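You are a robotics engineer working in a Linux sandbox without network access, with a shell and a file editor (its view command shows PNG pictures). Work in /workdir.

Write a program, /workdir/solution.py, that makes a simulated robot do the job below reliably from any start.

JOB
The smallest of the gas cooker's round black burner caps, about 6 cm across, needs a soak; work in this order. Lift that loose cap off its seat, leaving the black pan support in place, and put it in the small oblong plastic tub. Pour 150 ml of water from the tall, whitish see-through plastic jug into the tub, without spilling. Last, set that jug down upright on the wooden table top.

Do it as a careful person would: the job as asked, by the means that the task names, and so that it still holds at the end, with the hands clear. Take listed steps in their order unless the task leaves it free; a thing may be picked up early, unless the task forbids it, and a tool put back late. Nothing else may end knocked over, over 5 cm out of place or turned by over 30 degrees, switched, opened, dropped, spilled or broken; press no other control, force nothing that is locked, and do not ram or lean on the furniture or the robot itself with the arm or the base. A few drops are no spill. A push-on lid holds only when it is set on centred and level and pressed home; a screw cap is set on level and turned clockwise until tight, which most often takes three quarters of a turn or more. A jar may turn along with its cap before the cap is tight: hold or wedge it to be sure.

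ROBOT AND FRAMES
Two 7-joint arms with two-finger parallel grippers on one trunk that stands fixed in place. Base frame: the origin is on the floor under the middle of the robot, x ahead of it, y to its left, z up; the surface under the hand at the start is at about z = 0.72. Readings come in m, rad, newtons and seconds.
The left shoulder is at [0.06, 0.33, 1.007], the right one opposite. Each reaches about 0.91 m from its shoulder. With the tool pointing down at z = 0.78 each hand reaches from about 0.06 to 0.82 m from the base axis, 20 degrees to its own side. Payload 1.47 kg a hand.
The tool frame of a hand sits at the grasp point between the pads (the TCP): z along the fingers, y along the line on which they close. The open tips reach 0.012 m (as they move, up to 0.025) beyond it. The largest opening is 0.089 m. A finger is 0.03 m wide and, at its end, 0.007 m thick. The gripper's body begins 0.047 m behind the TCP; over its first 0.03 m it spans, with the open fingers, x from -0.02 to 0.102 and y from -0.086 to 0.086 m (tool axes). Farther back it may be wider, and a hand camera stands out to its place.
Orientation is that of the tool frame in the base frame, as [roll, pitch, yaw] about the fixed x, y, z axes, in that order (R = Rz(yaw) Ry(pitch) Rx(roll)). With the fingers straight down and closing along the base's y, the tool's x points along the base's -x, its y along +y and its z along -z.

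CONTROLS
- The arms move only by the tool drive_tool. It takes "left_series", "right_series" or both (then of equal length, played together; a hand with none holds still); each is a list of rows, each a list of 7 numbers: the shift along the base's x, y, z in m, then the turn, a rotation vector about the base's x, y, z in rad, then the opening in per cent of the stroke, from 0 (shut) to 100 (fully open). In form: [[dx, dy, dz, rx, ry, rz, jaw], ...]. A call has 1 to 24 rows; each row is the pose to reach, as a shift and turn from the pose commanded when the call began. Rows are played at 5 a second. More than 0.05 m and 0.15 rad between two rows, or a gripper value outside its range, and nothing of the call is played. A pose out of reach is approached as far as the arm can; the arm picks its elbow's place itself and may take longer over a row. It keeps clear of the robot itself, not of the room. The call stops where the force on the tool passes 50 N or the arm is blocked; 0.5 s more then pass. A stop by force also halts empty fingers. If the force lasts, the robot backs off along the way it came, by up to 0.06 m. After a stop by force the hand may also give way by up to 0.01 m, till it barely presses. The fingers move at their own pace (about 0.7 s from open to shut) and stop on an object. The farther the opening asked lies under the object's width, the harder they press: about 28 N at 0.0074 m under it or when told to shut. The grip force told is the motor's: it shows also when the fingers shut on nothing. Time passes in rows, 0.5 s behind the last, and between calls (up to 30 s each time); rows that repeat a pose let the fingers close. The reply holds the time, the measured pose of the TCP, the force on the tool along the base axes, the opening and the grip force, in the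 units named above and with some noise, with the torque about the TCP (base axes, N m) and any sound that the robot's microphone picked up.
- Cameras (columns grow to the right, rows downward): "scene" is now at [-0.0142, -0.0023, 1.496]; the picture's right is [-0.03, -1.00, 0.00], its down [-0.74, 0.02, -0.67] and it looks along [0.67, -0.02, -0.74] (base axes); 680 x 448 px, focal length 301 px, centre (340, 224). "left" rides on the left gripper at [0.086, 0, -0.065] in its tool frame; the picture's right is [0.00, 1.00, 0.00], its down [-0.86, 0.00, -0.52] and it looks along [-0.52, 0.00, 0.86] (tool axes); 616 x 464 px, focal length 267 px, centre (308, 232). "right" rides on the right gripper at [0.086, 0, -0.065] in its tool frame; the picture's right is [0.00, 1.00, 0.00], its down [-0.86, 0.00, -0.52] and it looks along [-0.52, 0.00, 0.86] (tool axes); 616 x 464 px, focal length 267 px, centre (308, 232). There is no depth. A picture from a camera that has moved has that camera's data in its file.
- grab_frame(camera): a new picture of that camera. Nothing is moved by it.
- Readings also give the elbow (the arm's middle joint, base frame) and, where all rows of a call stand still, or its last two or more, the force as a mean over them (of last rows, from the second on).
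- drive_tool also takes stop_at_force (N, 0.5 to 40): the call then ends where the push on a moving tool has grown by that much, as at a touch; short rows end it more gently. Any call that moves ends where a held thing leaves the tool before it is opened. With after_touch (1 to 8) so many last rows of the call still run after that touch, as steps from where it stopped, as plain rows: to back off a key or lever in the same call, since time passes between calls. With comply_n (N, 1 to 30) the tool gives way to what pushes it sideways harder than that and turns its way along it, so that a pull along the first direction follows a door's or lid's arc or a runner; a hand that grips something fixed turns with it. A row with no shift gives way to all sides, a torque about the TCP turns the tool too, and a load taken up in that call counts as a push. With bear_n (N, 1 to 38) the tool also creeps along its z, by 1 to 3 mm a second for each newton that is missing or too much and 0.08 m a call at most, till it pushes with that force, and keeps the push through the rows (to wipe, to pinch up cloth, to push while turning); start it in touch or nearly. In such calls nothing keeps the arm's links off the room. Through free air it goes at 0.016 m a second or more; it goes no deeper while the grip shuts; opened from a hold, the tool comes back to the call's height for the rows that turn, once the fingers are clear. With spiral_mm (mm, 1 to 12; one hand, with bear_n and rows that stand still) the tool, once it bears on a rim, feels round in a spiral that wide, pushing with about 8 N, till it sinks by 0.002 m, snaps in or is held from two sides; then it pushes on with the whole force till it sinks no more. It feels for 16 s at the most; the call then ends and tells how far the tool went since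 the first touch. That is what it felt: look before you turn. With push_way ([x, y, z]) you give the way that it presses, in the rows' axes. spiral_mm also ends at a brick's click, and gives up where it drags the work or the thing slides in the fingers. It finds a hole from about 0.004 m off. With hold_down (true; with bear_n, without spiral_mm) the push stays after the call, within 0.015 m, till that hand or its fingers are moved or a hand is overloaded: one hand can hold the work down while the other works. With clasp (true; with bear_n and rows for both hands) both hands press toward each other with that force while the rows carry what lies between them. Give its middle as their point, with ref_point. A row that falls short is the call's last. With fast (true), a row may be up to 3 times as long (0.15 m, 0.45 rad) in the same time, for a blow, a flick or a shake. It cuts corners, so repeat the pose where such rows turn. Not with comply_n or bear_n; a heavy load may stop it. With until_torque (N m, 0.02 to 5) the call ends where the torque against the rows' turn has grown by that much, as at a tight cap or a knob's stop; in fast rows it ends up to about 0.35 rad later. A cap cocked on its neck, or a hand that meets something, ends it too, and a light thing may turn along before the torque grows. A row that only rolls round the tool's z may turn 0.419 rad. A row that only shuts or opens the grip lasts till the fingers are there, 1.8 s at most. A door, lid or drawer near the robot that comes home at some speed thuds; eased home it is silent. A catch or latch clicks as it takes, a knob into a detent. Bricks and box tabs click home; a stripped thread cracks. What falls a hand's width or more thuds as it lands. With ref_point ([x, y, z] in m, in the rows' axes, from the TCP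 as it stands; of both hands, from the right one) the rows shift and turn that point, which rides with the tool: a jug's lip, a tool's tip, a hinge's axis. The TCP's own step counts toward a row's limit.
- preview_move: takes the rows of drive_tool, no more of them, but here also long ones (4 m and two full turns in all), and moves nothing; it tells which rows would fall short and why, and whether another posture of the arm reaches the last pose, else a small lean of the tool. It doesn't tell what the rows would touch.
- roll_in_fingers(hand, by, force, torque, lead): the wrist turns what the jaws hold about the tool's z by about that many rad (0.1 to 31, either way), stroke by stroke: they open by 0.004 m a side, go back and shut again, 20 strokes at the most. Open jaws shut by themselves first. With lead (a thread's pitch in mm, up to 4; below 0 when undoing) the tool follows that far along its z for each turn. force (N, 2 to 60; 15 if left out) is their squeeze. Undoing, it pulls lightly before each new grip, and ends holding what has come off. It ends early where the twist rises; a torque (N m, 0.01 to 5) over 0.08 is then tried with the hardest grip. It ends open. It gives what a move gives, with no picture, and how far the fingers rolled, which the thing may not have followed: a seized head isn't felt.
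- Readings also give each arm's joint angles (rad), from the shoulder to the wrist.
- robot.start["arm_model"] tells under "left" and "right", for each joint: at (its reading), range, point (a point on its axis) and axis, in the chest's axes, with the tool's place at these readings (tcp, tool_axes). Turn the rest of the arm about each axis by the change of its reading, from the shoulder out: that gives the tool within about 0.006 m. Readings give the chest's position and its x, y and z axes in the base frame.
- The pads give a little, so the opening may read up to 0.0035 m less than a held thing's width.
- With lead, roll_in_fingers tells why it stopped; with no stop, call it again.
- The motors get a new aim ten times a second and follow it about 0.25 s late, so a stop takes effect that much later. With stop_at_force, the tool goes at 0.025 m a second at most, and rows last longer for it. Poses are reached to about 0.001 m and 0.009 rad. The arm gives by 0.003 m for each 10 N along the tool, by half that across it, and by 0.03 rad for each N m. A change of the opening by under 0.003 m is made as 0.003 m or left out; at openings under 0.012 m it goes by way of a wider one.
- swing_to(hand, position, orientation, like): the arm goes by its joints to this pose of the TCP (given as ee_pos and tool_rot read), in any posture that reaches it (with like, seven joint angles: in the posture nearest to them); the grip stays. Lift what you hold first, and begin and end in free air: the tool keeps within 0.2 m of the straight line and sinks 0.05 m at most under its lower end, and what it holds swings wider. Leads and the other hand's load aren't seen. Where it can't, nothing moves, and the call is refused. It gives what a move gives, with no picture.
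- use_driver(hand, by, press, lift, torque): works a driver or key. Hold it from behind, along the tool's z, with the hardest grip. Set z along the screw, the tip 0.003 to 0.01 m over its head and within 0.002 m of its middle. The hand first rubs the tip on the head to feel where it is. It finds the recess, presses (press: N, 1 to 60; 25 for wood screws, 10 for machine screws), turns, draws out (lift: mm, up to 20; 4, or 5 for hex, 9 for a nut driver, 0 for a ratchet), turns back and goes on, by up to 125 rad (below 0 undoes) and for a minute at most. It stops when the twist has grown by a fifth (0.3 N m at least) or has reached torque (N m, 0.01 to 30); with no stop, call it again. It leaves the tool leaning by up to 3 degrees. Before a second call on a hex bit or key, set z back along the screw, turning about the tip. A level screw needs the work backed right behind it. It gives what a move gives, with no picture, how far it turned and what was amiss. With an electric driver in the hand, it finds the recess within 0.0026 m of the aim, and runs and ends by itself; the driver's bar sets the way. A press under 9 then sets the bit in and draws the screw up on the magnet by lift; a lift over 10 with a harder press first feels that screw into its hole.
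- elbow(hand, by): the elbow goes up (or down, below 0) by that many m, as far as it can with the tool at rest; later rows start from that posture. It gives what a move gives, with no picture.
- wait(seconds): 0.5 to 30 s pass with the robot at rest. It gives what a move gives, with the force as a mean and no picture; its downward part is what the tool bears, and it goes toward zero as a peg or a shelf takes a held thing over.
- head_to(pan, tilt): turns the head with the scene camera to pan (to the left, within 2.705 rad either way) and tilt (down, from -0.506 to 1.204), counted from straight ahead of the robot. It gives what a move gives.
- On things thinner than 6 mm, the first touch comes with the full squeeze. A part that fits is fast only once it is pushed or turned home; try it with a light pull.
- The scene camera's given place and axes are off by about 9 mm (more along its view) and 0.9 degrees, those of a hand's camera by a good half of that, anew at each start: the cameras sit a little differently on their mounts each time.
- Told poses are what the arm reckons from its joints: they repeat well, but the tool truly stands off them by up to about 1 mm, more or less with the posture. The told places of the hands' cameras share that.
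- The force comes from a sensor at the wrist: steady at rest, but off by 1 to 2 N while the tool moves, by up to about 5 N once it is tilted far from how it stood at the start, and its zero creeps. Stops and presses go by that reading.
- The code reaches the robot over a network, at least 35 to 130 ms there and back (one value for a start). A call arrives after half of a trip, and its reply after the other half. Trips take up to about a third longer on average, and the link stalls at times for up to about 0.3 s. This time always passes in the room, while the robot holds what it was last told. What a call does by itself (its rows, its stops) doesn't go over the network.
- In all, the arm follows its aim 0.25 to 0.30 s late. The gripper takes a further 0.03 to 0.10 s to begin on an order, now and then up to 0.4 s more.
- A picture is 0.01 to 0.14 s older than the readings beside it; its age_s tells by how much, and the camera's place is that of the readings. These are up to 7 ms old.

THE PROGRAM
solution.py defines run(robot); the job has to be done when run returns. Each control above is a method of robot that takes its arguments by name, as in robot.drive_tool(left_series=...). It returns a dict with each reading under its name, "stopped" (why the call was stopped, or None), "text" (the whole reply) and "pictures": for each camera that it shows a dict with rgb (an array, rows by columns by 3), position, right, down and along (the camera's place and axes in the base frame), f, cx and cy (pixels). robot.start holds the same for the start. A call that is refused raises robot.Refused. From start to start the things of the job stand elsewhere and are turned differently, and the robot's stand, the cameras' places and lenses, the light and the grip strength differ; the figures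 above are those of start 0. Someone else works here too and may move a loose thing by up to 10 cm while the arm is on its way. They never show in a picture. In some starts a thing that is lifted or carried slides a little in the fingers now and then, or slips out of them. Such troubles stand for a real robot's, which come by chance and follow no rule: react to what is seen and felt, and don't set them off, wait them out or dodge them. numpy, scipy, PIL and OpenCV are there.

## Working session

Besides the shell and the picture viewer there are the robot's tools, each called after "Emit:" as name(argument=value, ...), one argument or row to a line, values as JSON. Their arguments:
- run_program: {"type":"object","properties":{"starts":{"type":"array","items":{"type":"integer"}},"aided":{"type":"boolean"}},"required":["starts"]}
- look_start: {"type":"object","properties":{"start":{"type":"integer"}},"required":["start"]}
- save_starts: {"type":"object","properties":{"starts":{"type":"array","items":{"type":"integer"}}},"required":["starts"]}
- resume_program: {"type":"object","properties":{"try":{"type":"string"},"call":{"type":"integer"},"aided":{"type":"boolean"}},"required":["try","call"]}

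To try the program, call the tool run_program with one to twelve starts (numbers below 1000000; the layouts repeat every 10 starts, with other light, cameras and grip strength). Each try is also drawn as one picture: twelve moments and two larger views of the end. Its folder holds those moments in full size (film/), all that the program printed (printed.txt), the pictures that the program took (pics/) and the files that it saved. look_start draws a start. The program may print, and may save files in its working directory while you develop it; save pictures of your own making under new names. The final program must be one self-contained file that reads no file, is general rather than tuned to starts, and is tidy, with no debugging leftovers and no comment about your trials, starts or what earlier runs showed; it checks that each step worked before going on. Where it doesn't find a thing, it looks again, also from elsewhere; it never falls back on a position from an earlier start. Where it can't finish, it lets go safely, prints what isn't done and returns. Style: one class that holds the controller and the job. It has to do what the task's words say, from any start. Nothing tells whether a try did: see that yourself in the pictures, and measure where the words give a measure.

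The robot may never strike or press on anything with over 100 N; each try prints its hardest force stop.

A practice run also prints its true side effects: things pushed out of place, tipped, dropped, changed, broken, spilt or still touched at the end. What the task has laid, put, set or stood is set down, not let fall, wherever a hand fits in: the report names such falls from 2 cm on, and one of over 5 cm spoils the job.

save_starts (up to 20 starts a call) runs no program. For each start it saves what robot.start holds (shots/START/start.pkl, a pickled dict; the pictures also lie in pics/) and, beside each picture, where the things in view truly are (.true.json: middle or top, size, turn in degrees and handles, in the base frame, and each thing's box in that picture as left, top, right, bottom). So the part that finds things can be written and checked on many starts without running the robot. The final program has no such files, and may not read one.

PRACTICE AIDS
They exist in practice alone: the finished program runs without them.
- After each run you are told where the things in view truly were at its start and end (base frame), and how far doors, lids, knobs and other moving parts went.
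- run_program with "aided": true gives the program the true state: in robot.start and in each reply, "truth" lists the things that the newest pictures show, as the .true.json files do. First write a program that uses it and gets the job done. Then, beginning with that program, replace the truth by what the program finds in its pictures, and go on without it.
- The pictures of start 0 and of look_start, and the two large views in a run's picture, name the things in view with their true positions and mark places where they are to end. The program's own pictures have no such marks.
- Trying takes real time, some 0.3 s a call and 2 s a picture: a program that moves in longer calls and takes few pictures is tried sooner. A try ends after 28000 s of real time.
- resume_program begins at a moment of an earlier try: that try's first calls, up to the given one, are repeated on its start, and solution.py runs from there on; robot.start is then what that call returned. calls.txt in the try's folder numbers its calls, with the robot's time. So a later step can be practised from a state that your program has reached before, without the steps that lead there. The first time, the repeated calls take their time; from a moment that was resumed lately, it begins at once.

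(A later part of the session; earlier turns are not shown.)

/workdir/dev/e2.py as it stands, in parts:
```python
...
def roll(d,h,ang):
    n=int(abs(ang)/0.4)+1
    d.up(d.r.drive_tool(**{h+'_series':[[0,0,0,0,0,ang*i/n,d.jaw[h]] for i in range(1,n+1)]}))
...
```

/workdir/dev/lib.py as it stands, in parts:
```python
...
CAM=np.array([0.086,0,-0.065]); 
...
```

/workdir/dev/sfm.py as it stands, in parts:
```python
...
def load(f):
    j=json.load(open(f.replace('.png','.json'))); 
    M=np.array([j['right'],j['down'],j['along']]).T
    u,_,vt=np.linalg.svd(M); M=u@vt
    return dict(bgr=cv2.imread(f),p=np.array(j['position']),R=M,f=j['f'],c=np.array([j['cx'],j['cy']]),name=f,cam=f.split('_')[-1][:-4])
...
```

View /workdir/dev/c.png

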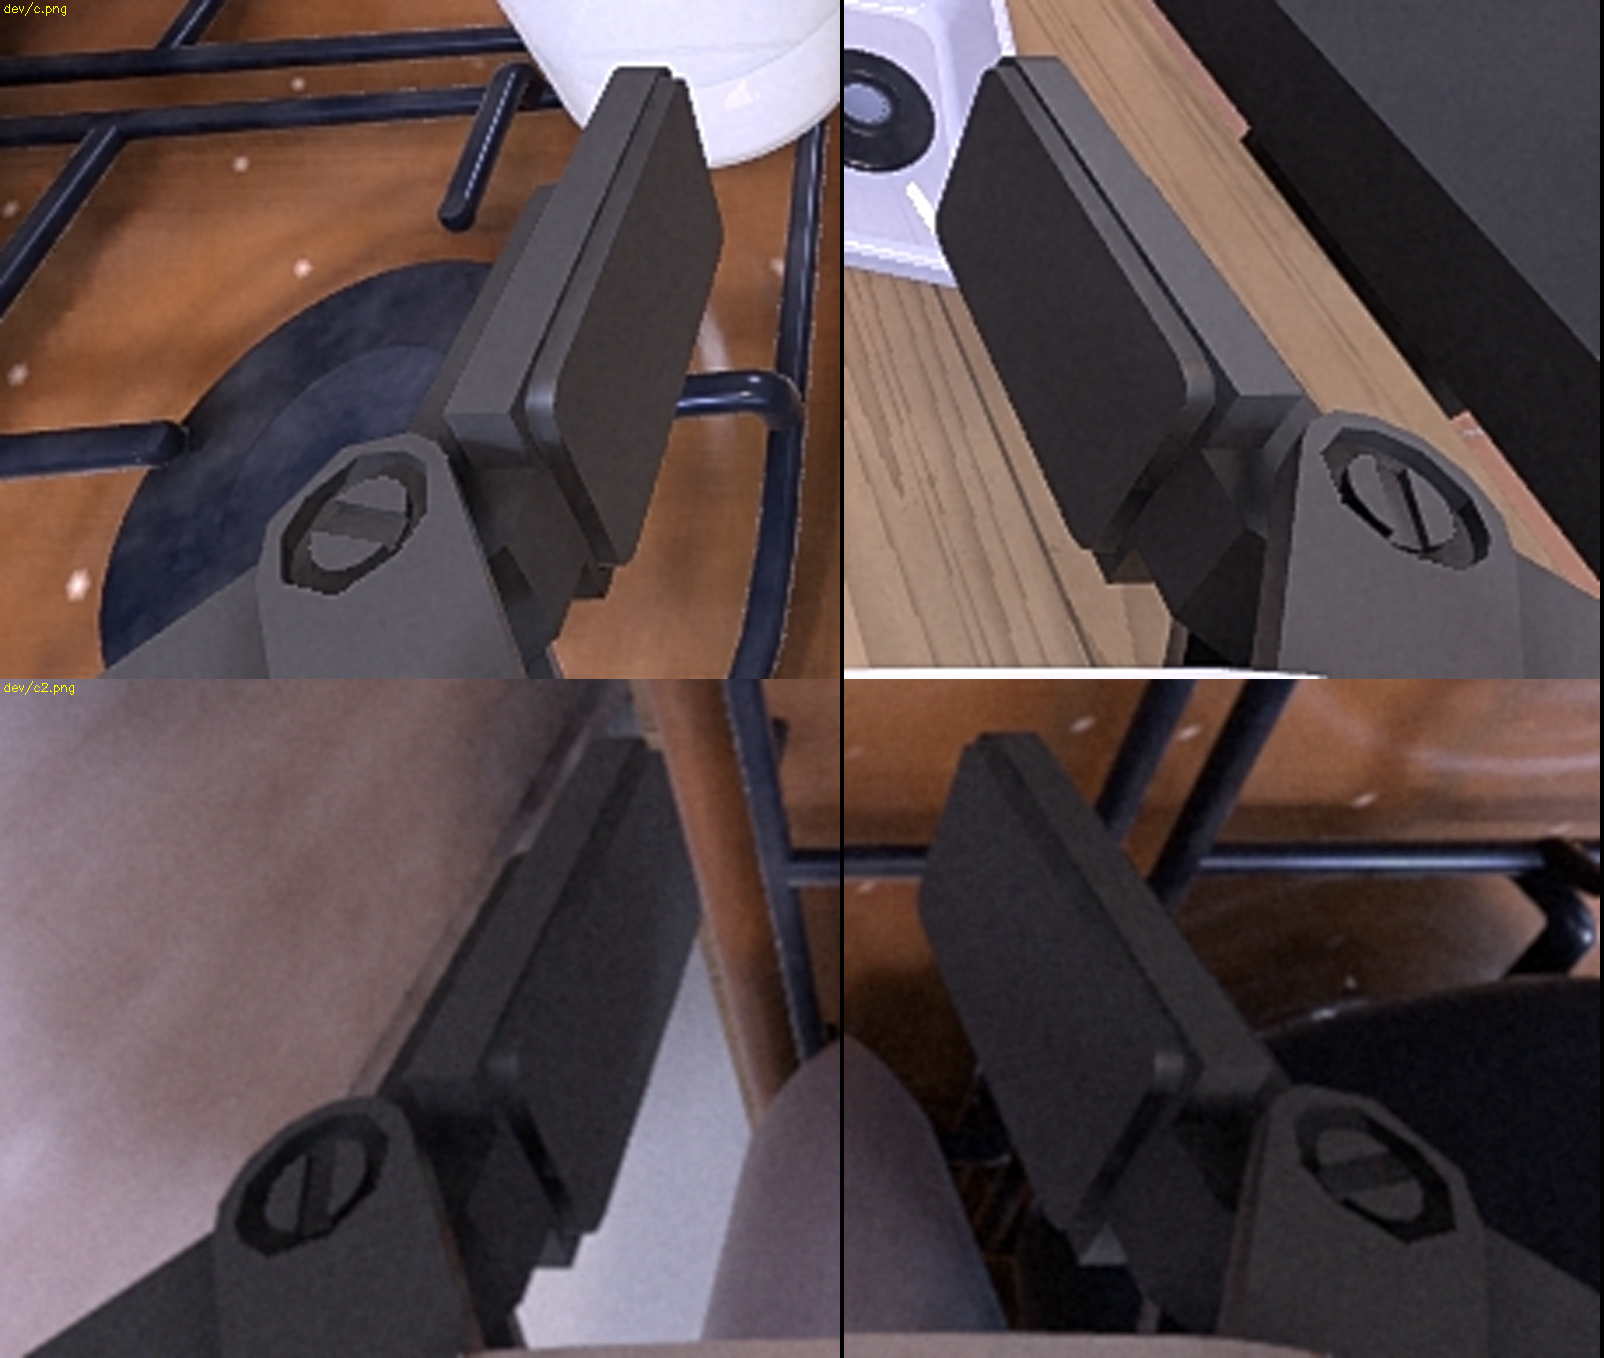

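```bash
cd /workdir; cat > dev/vis.py <<'E'
import cv2
import numpy as np
from scipy.spatial.transform import Rotation

UP = np.array([0.0, 0.0, 1.0])


def unit(v):
    v = np.asarray(v, float)
    return v / np.linalg.norm(v, axis=-1, keepdims=True)


def pose(place=(0, 0, 0), axes=None):
    """A 4 x 4 pose from a place and a rotation matrix."""
    m = np.eye(4)
    m[:3, 3] = place
    if axes is not None:
        m[:3, :3] = axes
    return m


def turn(vector):
    return Rotation.from_rotvec(np.array(vector, float)).as_matrix()


def upright(place, yaw=0.0, tilt=0.0):
    return pose(place, turn([0, 0, yaw]) @ turn([0, tilt, 0]))


def heading(m):
    return float(np.arctan2(-m[0, 1], m[1, 1]))


def moved(m, points):
    return np.asarray(points, float) @ m[:3, :3].T + m[:3, 3]


def ring(radius, z, n=48):
    a = np.linspace(0, 2 * np.pi, n, endpoint=False)
    return np.c_[radius * np.cos(a), radius * np.sin(a), np.full(n, z)]


def box(xs, ys, zs):
    return np.array([[x, y, z] for x in xs for y in ys for z in zs], float)


def oblong(half_x, half_y, corner, z):
    arc = ring(corner, z, 24)
    return arc + np.sign(arc + [1e-9, 1e-9, 0]) * [half_x - corner, half_y - corner, 0]


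def project(view, points):
    """Pixels of points in the base frame; those behind the camera land far outside."""
    q = (np.asarray(points, float) - view["pose"][:3, 3]) @ view["pose"][:3, :3]
    return q[..., :2] / np.maximum(q[..., 2:], 1e-3) * view["f"] + view["centre"]


def sample(image, uv, outside=0.0):
    flat = np.clip(uv, -9, 9999).reshape(-1, uv.shape[-2], 2).astype(np.float32)
    out = cv2.remap(image, flat, None, cv2.INTER_LINEAR, borderValue=(outside,) * 4)
    return out.reshape(uv.shape[:-1] + image.shape[2:])


def outline(view, parts, at, spacing=3.0):
    """Points on the silhouette of a body of convex parts, with the outward normals in the picture."""
    hulls = []
    for part in parts:
        uv = project(view, moved(at, part)).astype(np.float32)
        order = cv2.convexHull(uv, returnPoints=False)[:, 0]
        hulls.append((part[order], uv[order]))
    points, normals, owners = [], [], []
    for k, (corners, uv) in enumerate(hulls):
        side = np.roll(uv, -1, 0) - uv
        length = np.linalg.norm(side, axis=1) + 1e-9
        ends = np.cumsum(length)
        along = np.linspace(0, ends[-1], int(min(ends[-1] / spacing, 500)) + 4, endpoint=False)
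        i = np.searchsorted(ends, along, side="right")
        share = ((along - ends[i] + length[i]) / length[i])[:, None]
        p = corners[i] * (1 - share) + corners[(i + 1) % len(corners)] * share
        n = side[i, ::-1] * [1, -1] / length[i, None]
        beyond = project(view, moved(at, p)) + n
        keep = np.ones(len(p), bool)
        for j, (_, other) in enumerate(hulls):
            if j != k:
                edge = np.roll(other, -1, 0) - other
                d = beyond[:, None] - other
                keep &= (edge[:, 1] * d[..., 0] - edge[:, 0] * d[..., 1] > 0).any(1)
        points.append(p[keep])
        normals.append(n[keep])
        owners.append(np.full(keep.sum(), k))
    return np.vstack(points), np.vstack(normals), np.concatenate(owners)


def find_edges(image, uv, normals, reach, polarity):
    """Offset along each normal to the best edge, and its strength; polarity 1: brighter inside."""
    steps = np.arange(-reach - 1.0, reach + 1.01, 0.5)
    line = uv[:, None] + steps[:, None] * normals[:, None]
    tangent = (normals[:, ::-1] * [1, -1])[:, None]
    profile = sum(sample(image, line + k * tangent) for k in (-1.5, 0, 1.5)) / 3
    slope = profile[:, :-2] - profile[:, 2:]
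    slope = np.abs(slope) if polarity == 0 else slope * polarity
    peak = (slope[:, 1:-1] >= slope[:, :-2]) & (slope[:, 1:-1] >= slope[:, 2:])
    merit = np.sqrt(np.maximum(slope[:, 1:-1], 0)) * peak * np.exp(-0.5 * (steps[2:-2] / reach) ** 2)
    k = merit.argmax(1) + 1
    rows = np.arange(len(uv))
    a, b, c = slope[rows, k - 1], slope[rows, k], slope[rows, k + 1]
    fine = np.clip(0.5 * (a - c) / np.minimum(a - 2 * b + c, -1e-6), -0.5, 0.5)
    return steps[k + 1] + 0.5 * fine, np.where(merit.max(1) > 0, b, 0)


def fit(views, parts, guess, spread, channel, polarity, reaches=(10, 6, 4, 3, 2, 2), used=None, pivot=(0, 0, 0), dbg=None):
    """Moves a body until its silhouette lies on edges.

    spread: how far the guess may be off, along and about the body's own axes.
    Returns the pose, the share of the visible outline that lies on an edge, and the visible share.
    """
    spread, pivot = np.asarray(spread, float), np.asarray(pivot, float)

    def placed(x):
        axes = turn(x[3:] * spread[3:])
        return guess @ pose(x[:3] * spread[:3] + pivot - axes @ pivot, axes)

    x = np.zeros(6)
    for reach in reaches:
        at = placed(x)
        nudged = [placed(x + 0.01 * e) for e in np.eye(6)]
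        offsets, strengths, rates, total = [], [], [], 0
        for view in views:
            p, n, owner = outline(view, parts, at)
            if used is not None:
                p, n = p[np.isin(owner, used)], n[np.isin(owner, used)]
            uv = project(view, moved(at, p))
            total += len(p)
            seen = sample(view["clear"], uv[None])[0] > 0.99
            if seen.sum() < 5:
                continue
            p, n, uv = p[seen], n[seen], uv[seen]
            offset, strength = find_edges(view[channel], uv, n, reach, polarity)
            offsets.append(offset)
            strengths.append(strength)
            rates.append(np.stack([((project(view, moved(m, p)) - uv) * n).sum(1) * 100 for m in nudged], 1))
            if dbg is not None and reach == reaches[-1]: dbg[id(view)] = (p, uv, n, offset, strength)
        if not offsets:
            return guess, 0.0, 0.0
        offset, strength, rate = np.concatenate(offsets), np.concatenate(strengths), np.vstack(rates)
        trust = np.clip((strength - 1.5) / 6, 0, 1)
        step = np.zeros(6)
        for scale in (1.0, 0.5, 0.3, 0.2, 0.2):
            weight = trust / (1 + ((offset - rate @ step) / (scale * reach)) ** 2) ** 2 / (0.5 * reach) ** 2
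            step = np.linalg.solve(rate.T @ (rate * weight[:, None]) + np.eye(6), rate.T @ (weight * offset) - x)
        x += step
    on_edge = (np.abs(offset - rate @ step) < 0.8) & (strength > 3)
    return placed(x), float(on_edge.mean()), len(offset) / total
E
cat > dev/dv.py <<'E'
import sys; sys.path.insert(0,'/workdir/dev')
import json, glob, pickle, numpy as np, cv2
np.set_printoptions(precision=4,suppress=True,linewidth=200)
def rawpic(f):
    j=json.load(open(f.replace('.png','.json'))); j={k:(np.array(v) if isinstance(v,list) else v) for k,v in j.items()}
    j['rgb']=cv2.imread(f)[...,::-1].copy(); return j
def truth(i):
    th={}
    for c in ['scene','left','right']:
        for t in json.load(open(f'/workdir/shots/{i}/pics/000_{c}.true.json'))['things']: th[t['name']]=t
    return th
def draw(view,dbg,sc=3,pad=12,box=None):
    im=np.clip(view['rgb'],0,255).astype(np.uint8)[...,::-1]
    p,uv,n,off,st=dbg[id(view)]
    x0,y0=np.maximum(uv.min(0).astype(int)-pad,0); x1,y1=uv.max(0).astype(int)+pad
    im=im[y0:y1,x0:x1]
    if box: sc=box/max(im.shape[:2])
    im=cv2.resize(im,None,fx=sc,fy=sc,interpolation=cv2.INTER_CUBIC)
    for a,m,o,s in zip(uv,n,off,st):
        q=(a-[x0,y0]+.5)*sc-.5; good=abs(o)<.8 and s>3
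        cv2.circle(im,tuple(int(v*8) for v in q),10,(0,255,0) if good else (0,0,255),-1,cv2.LINE_AA,3)
    return im
def sheet(f,ims,cols,labels=None):
    H=max(i.shape[0] for i in ims); W=max(i.shape[1] for i in ims)
    ims=[cv2.copyMakeBorder(np.ascontiguousarray(i),0,H-i.shape[0]+2,0,W-i.shape[1]+2,cv2.BORDER_CONSTANT) for i in ims]
    if labels:
        for i,l in zip(ims,labels): cv2.putText(i,str(l),(3,12),0,.42,(0,0,0),3); cv2.putText(i,str(l),(3,12),0,.42,(0,255,255),1)
    while len(ims)%cols: ims.append(np.zeros_like(ims[0]))
    cv2.imwrite(f,np.vstack([np.hstack(ims[k:k+cols]) for k in range(0,len(ims),cols)]))
E
cat > dev/t_fing.py <<'E'
from dv import *; from vis import *
from scipy.optimize import minimize
def mk(pic,P):
    rgb=pic['rgb'].astype(np.float32); clear=np.zeros(rgb.shape[:2],np.float32); clear[3:-3,3:-3]=1
    return dict(rgb=rgb,pose=P,f=pic['f'],centre=np.array([pic['cx'],pic['cy']])-.5,clear=clear,grey=cv2.GaussianBlur(rgb.mean(2),(0,0),.7))
st=pickle.load(open('shots/0/start.pkl','rb')); pic=st['pictures']['left']
T=pose(st['left_ee_pos'],Rotation.from_euler('xyz',st['left_tool_rot']).as_matrix())
print(np.linalg.inv(T)@pose(pic['position'],np.c_[pic['right'],pic['down'],pic['along']]))
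for i in (1,2,3):
  s=pickle.load(open(f'shots/{i}/start.pkl','rb'))
  for h in('left','right'):
    pic=s['pictures'][h];T=pose(s[h+'_ee_pos'],Rotation.from_euler('xyz',s[h+'_tool_rot']).as_matrix())
    M=np.linalg.inv(T)@pose(pic['position'],np.c_[pic['right'],pic['down'],pic['along']]); print(M[:3,3],M[:3,2],s[h+'_opening'])
# back-project hand-picked corners with the SfM calibration
cal=json.load(open('dev/cal0.json'))
a=np.arcsin(.5162); CAM=pose([.0864,0,-.065],np.c_[[0,1,0],[-np.cos(a),0,-np.sin(a)],[-np.sin(a),0,np.cos(a)]])
for h,oy,pts in (('left',0,dict(tip_in=((688,82),(980,72)),far_tip=((724,236),(936,226)),far_back=((630,562),(1080,546)),near_back=((553,385),(1187,368)),tip_out=((614,68),(1060,58)),out_back=((443,414),(1303,396)),rib=((538,186),None),knuck=((410,433),(1322,410)),screw=((352,522),(1405,503)))),
                 ('right',679,dict(tip_in=((660,750),(965,746)),far_tip=((702,908),(918,902)),far_back=((597,1232),(1058,1228)),tip_out=((594,738),(1036,732)),rib=((512,858),None),screw=((312,1186),(1375,1172))))):
    e=np.array(cal[h]); C=CAM@pose(e[:3],turn(e[3:]))
    for k,(l,r) in pts.items():
        def ray(x,y,x0): return C[:3,:3]@np.array([((x+.5)/3.5+x0-308)/266.7,((y-oy+.5)/3.5+270-232)/266.7,1])
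        if r is None: continue
        dl,dr=ray(*l,20),ray(r[0]-844,r[1],400); o=C[:3,3]
        y={'tip_out':.0515,'out_back':.0515,'knuck':.055,'screw':.0555}.get(k,.04445)
        print(h,k,o+dl*(-y-o[1])/dl[1],o+dr*(y-o[1])/dr[1])
E
cd /workdir; PYTHONPATH=dev python3 dev/t_fing.py
```

```text
Traceback (most recent call last):
  File "/workdir/dev/t_fing.py", line 1, in <module>
    from dv import *; from vis import *
    ^^^^^^^^^^^^^^^^
  File "/workdir/dev/dv.py", line 2, in <module>
    import json, glob, pickle, numpy as np, cv2
ModuleNotFoundError: No module named 'cv2'
```

```bash
cd /workdir && ls -la . dev runs && cat dev/vis.py && cat dev/dv.py && cat dev/t_fing.py
```

```text
.:
total 36
drwxr-xr-x  7 agent agent 4096 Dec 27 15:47 .
drwxr-xr-x 22 root  root  4096 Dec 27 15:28 ..
drwxr-xr-x  3 agent agent 4096 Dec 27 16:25 dev
drwxr-xr-x  2 agent agent 4096 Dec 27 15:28 pics
drwxr-xr-x  5 agent agent 4096 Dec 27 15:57 runs
drwxr-xr-x 22 agent agent 4096 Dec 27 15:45 shots
-rw-r--r--  1 agent agent 4996 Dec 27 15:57 solution.py
drwxr-xr-x  3 agent agent 4096 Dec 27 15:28 start0

dev:
total 12192
drwxr-xr-x 3 agent agent    4096 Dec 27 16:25 .
drwxr-xr-x 7 agent agent    4096 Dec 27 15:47 ..
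drwxr-xr-x 3 agent agent    4096 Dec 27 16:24 all0
-rw-r--r-- 1 agent agent 2146108 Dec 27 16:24 c.png
-rw-r--r-- 1 agent agent  984504 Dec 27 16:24 c2.png
-rw-r--r-- 1 agent agent     438 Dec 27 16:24 cal0.json
-rw-r--r-- 1 agent agent     439 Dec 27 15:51 cal_002_start0.json
-rw-r--r-- 1 agent agent     462 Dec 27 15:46 crop.py
-rw-r--r-- 1 agent agent    1595 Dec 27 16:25 dv.py
-rw-r--r-- 1 agent agent    1507 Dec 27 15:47 e1.py
-rw-r--r-- 1 agent agent    3103 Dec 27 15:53 e2.py
-rw-r--r-- 1 agent agent    2305 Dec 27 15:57 e3.py
-rw-r--r-- 1 agent agent     621 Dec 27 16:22 enh.py
-rw-r--r-- 1 agent agent    1683 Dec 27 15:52 feas.py
-rw-r--r-- 1 agent agent    2085 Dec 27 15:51 jugfit.py
-rw-r--r-- 1 agent agent    1894 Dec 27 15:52 kin.py
-rw-r--r-- 1 agent agent    2691 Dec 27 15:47 lib.py
-rw-r--r-- 1 agent agent 1679281 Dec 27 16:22 m.png
-rw-r--r-- 1 agent agent 2831052 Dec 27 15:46 m0.png
-rw-r--r-- 1 agent agent 2853553 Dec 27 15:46 m1.png
-rw-r--r-- 1 agent agent 1709629 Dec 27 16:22 m2.png
-rw-r--r-- 1 agent agent     724 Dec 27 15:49 mont.py
-rw-r--r-- 1 agent agent  169192 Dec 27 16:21 p.png
-rw-r--r-- 1 agent agent     490 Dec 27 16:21 plot1.py
-rw-r--r-- 1 agent agent    1406 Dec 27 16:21 plt.py
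-rw-r--r-- 1 agent agent     533 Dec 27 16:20 rel.py
-rw-r--r-- 1 agent agent    3202 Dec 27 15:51 sfm.py
-rw-r--r-- 1 agent agent    1004 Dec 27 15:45 summ.py
-rw-r--r-- 1 agent agent    2064 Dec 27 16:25 t_fing.py
-rw-r--r-- 1 agent agent    6337 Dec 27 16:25 vis.py

runs:
total 20
drwxr-xr-x 5 agent agent 4096 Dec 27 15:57 .
drwxr-xr-x 7 agent agent 4096 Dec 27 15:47 ..
drwxr-xr-x 4 agent agent 4096 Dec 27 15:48 002_start0
drwxr-xr-x 4 agent agent 4096 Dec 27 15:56 003_start0
drwxr-xr-x 4 agent agent 4096 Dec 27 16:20 004_start0
import cv2
import numpy as np
from scipy.spatial.transform import Rotation

UP = np.array([0.0, 0.0, 1.0])


def unit(v):
    v = np.asarray(v, float)
    return v / np.linalg.norm(v, axis=-1, keepdims=True)


def pose(place=(0, 0, 0), axes=None):
    """A 4 x 4 pose from a place and a rotation matrix."""
    m = np.eye(4)
    m[:3, 3] = place
    if axes is not None:
        m[:3, :3] = axes
    return m


def turn(vector):
    return Rotation.from_rotvec(np.array(vector, float)).as_matrix()


def upright(place, yaw=0.0, tilt=0.0):
    return pose(place, turn([0, 0, yaw]) @ turn([0, tilt, 0]))


def heading(m):
    return float(np.arctan2(-m[0, 1], m[1, 1]))


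def moved(m, points):
    return np.asarray(points, float) @ m[:3, :3].T + m[:3, 3]


def ring(radius, z, n=48):
    a = np.linspace(0, 2 * np.pi, n, endpoint=False)
    return np.c_[radius * np.cos(a), radius * np.sin(a), np.full(n, z)]


def box(xs, ys, zs):
    return np.array([[x, y, z] for x in xs for y in ys for z in zs], float)


def oblong(half_x, half_y, corner, z):
    arc = ring(corner, z, 24)
    return arc + np.sign(arc + [1e-9, 1e-9, 0]) * [half_x - corner, half_y - corner, 0]


def project(view, points):
    """Pixels of points in the base frame; those behind the camera land far outside."""
    q = (np.asarray(points, float) - view["pose"][:3, 3]) @ view["pose"][:3, :3]
    return q[..., :2] / np.maximum(q[..., 2:], 1e-3) * view["f"] + view["centre"]


def sample(image, uv, outside=0.0):
    flat = np.clip(uv, -9, 9999).reshape(-1, uv.shape[-2], 2).astype(np.float32)
    out = cv2.remap(image, flat, None, cv2.INTER_LINEAR, borderValue=(outside,) * 4)
    return out.reshape(uv.shape[:-1] + image.shape[2:])


def outline(view, parts, at, spacing=3.0):
    """Points on the silhouette of a body of convex parts, with the outward normals in the picture."""
    hulls = []
    for part in parts:
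        uv = project(view, moved(at, part)).astype(np.float32)
        order = cv2.convexHull(uv, returnPoints=False)[:, 0]
        hulls.append((part[order], uv[order]))
    points, normals, owners = [], [], []
    for k, (corners, uv) in enumerate(hulls):
        side = np.roll(uv, -1, 0) - uv
        length = np.linalg.norm(side, axis=1) + 1e-9
        ends = np.cumsum(length)
        along = np.linspace(0, ends[-1], int(min(ends[-1] / spacing, 500)) + 4, endpoint=False)
        i = np.searchsorted(ends, along, side="right")
        share = ((along - ends[i] + length[i]) / length[i])[:, None]
        p = corners[i] * (1 - share) + corners[(i + 1) % len(corners)] * share
        n = side[i, ::-1] * [1, -1] / length[i, None]
        beyond = project(view, moved(at, p)) + n
        keep = np.ones(len(p), bool)
        for j, (_, other) in enumerate(hulls):
            if j != k:
                edge = np.roll(other, -1, 0) - other
                d = beyond[:, None] - other
                keep &= (edge[:, 1] * d[..., 0] - edge[:, 0] * d[..., 1] > 0).any(1)
        points.append(p[keep])
        normals.append(n[keep])
        owners.append(np.full(keep.sum(), k))
    return np.vstack(points), np.vstack(normals), np.concatenate(owners)


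def find_edges(image, uv, normals, reach, polarity):
    """Offset along each normal to the best edge, and its strength; polarity 1: brighter inside."""
    steps = np.arange(-reach - 1.0, reach + 1.01, 0.5)
    line = uv[:, None] + steps[:, None] * normals[:, None]
    tangent = (normals[:, ::-1] * [1, -1])[:, None]
    profile = sum(sample(image, line + k * tangent) for k in (-1.5, 0, 1.5)) / 3
    slope = profile[:, :-2] - profile[:, 2:]
    slope = np.abs(slope) if polarity == 0 else slope * polarity
    peak = (slope[:, 1:-1] >= slope[:, :-2]) & (slope[:, 1:-1] >= slope[:, 2:])
    merit = np.sqrt(np.maximum(slope[:, 1:-1], 0)) * peak * np.exp(-0.5 * (steps[2:-2] / reach) ** 2)
    k = merit.argmax(1) + 1
    rows = np.arange(len(uv))
    a, b, c = slope[rows, k - 1], slope[rows, k], slope[rows, k + 1]
    fine = np.clip(0.5 * (a - c) / np.minimum(a - 2 * b + c, -1e-6), -0.5, 0.5)
    return steps[k + 1] + 0.5 * fine, np.where(merit.max(1) > 0, b, 0)


def fit(views, parts, guess, spread, channel, polarity, reaches=(10, 6, 4, 3, 2, 2), used=None, pivot=(0, 0, 0), dbg=None):
    """Moves a body until its silhouette lies on edges.

    spread: how far the guess may be off, along and about the body's own axes.
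    Returns the pose, the share of the visible outline that lies on an edge, and the visible share.
    """
    spread, pivot = np.asarray(spread, float), np.asarray(pivot, float)

    def placed(x):
        axes = turn(x[3:] * spread[3:])
        return guess @ pose(x[:3] * spread[:3] + pivot - axes @ pivot, axes)

    x = np.zeros(6)
    for reach in reaches:
        at = placed(x)
        nudged = [placed(x + 0.01 * e) for e in np.eye(6)]
        offsets, strengths, rates, total = [], [], [], 0
        for view in views:
            p, n, owner = outline(view, parts, at)
            if used is not None:
                p, n = p[np.isin(owner, used)], n[np.isin(owner, used)]
            uv = project(view, moved(at, p))
            total += len(p)
            seen = sample(view["clear"], uv[None])[0] > 0.99
            if seen.sum() < 5:
                continue
            p, n, uv = p[seen], n[seen], uv[seen]
            offset, strength = find_edges(view[channel], uv, n, reach, polarity)
            offsets.append(offset)
            strengths.append(strength)
            rates.append(np.stack([((project(view, moved(m, p)) - uv) * n).sum(1) * 100 for m in nudged], 1))
            if dbg is not None and reach == reaches[-1]: dbg[id(view)] = (p, uv, n, offset, strength)
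        if not offsets:
            return guess, 0.0, 0.0
        offset, strength, rate = np.concatenate(offsets), np.concatenate(strengths), np.vstack(rates)
        trust = np.clip((strength - 1.5) / 6, 0, 1)
        step = np.zeros(6)
        for scale in (1.0, 0.5, 0.3, 0.2, 0.2):
            weight = trust / (1 + ((offset - rate @ step) / (scale * reach)) ** 2) ** 2 / (0.5 * reach) ** 2
            step = np.linalg.solve(rate.T @ (rate * weight[:, None]) + np.eye(6), rate.T @ (weight * offset) - x)
        x += step
    on_edge = (np.abs(offset - rate @ step) < 0.8) & (strength > 3)
    return placed(x), float(on_edge.mean()), len(offset) / total
import sys; sys.path.insert(0,'/workdir/dev')
import json, glob, pickle, numpy as np, cv2
np.set_printoptions(precision=4,suppress=True,linewidth=200)
def rawpic(f):
    j=json.load(open(f.replace('.png','.json'))); j={k:(np.array(v) if isinstance(v,list) else v) for k,v in j.items()}
    j['rgb']=cv2.imread(f)[...,::-1].copy(); return j
def truth(i):
    th={}
    for c in ['scene','left','right']:
        for t in json.load(open(f'/workdir/shots/{i}/pics/000_{c}.true.json'))['things']: th[t['name']]=t
    return th
def draw(view,dbg,sc=3,pad=12,box=None):
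    im=np.clip(view['rgb'],0,255).astype(np.uint8)[...,::-1]
    p,uv,n,off,st=dbg[id(view)]
    x0,y0=np.maximum(uv.min(0).astype(int)-pad,0); x1,y1=uv.max(0).astype(int)+pad
    im=im[y0:y1,x0:x1]
    if box: sc=box/max(im.shape[:2])
    im=cv2.resize(im,None,fx=sc,fy=sc,interpolation=cv2.INTER_CUBIC)
    for a,m,o,s in zip(uv,n,off,st):
        q=(a-[x0,y0]+.5)*sc-.5; good=abs(o)<.8 and s>3
        cv2.circle(im,tuple(int(v*8) for v in q),10,(0,255,0) if good else (0,0,255),-1,cv2.LINE_AA,3)
    return im
def sheet(f,ims,cols,labels=None):
    H=max(i.shape[0] for i in ims); W=max(i.shape[1] for i in ims)
    ims=[cv2.copyMakeBorder(np.ascontiguousarray(i),0,H-i.shape[0]+2,0,W-i.shape[1]+2,cv2.BORDER_CONSTANT) for i in ims]
    if labels:
        for i,l in zip(ims,labels): cv2.putText(i,str(l),(3,12),0,.42,(0,0,0),3); cv2.putText(i,str(l),(3,12),0,.42,(0,255,255),1)
    while len(ims)%cols: ims.append(np.zeros_like(ims[0]))
    cv2.imwrite(f,np.vstack([np.hstack(ims[k:k+cols]) for k in range(0,len(ims),cols)]))
from dv import *; from vis import *
from scipy.optimize import minimize
def mk(pic,P):
    rgb=pic['rgb'].astype(np.float32); clear=np.zeros(rgb.shape[:2],np.float32); clear[3:-3,3:-3]=1
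    return dict(rgb=rgb,pose=P,f=pic['f'],centre=np.array([pic['cx'],pic['cy']])-.5,clear=clear,grey=cv2.GaussianBlur(rgb.mean(2),(0,0),.7))
st=pickle.load(open('shots/0/start.pkl','rb')); pic=st['pictures']['left']
T=pose(st['left_ee_pos'],Rotation.from_euler('xyz',st['left_tool_rot']).as_matrix())
print(np.linalg.inv(T)@pose(pic['position'],np.c_[pic['right'],pic['down'],pic['along']]))
for i in (1,2,3):
  s=pickle.load(open(f'shots/{i}/start.pkl','rb'))
  for h in('left','right'):
    pic=s['pictures'][h];T=pose(s[h+'_ee_pos'],Rotation.from_euler('xyz',s[h+'_tool_rot']).as_matrix())
    M=np.linalg.inv(T)@pose(pic['position'],np.c_[pic['right'],pic['down'],pic['along']]); print(M[:3,3],M[:3,2],s[h+'_opening'])
# back-project hand-picked corners with the SfM calibration
cal=json.load(open('dev/cal0.json'))
a=np.arcsin(.5162); CAM=pose([.0864,0,-.065],np.c_[[0,1,0],[-np.cos(a),0,-np.sin(a)],[-np.sin(a),0,np.cos(a)]])
for h,oy,pts in (('left',0,dict(tip_in=((688,82),(980,72)),far_tip=((724,236),(936,226)),far_back=((630,562),(1080,546)),near_back=((553,385),(1187,368)),tip_out=((614,68),(1060,58)),out_back=((443,414),(1303,396)),rib=((538,186),None),knuck=((410,433),(1322,410)),screw=((352,522),(1405,503)))),
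                 ('right',679,dict(tip_in=((660,750),(965,746)),far_tip=((702,908),(918,902)),far_back=((597,1232),(1058,1228)),tip_out=((594,738),(1036,732)),rib=((512,858),None),screw=((312,1186),(1375,1172))))):
    e=np.array(cal[h]); C=CAM@pose(e[:3],turn(e[3:]))
    for k,(l,r) in pts.items():
        def ray(x,y,x0): return C[:3,:3]@np.array([((x+.5)/3.5+x0-308)/266.7,((y-oy+.5)/3.5+270-232)/266.7,1])
        if r is None: continue
        dl,dr=ray(*l,20),ray(r[0]-844,r[1],400); o=C[:3,3]
        y={'tip_out':.0515,'out_back':.0515,'knuck':.055,'screw':.0555}.get(k,.04445)
        print(h,k,o+dl*(-y-o[1])/dl[1],o+dr*(y-o[1])/dr[1])
```

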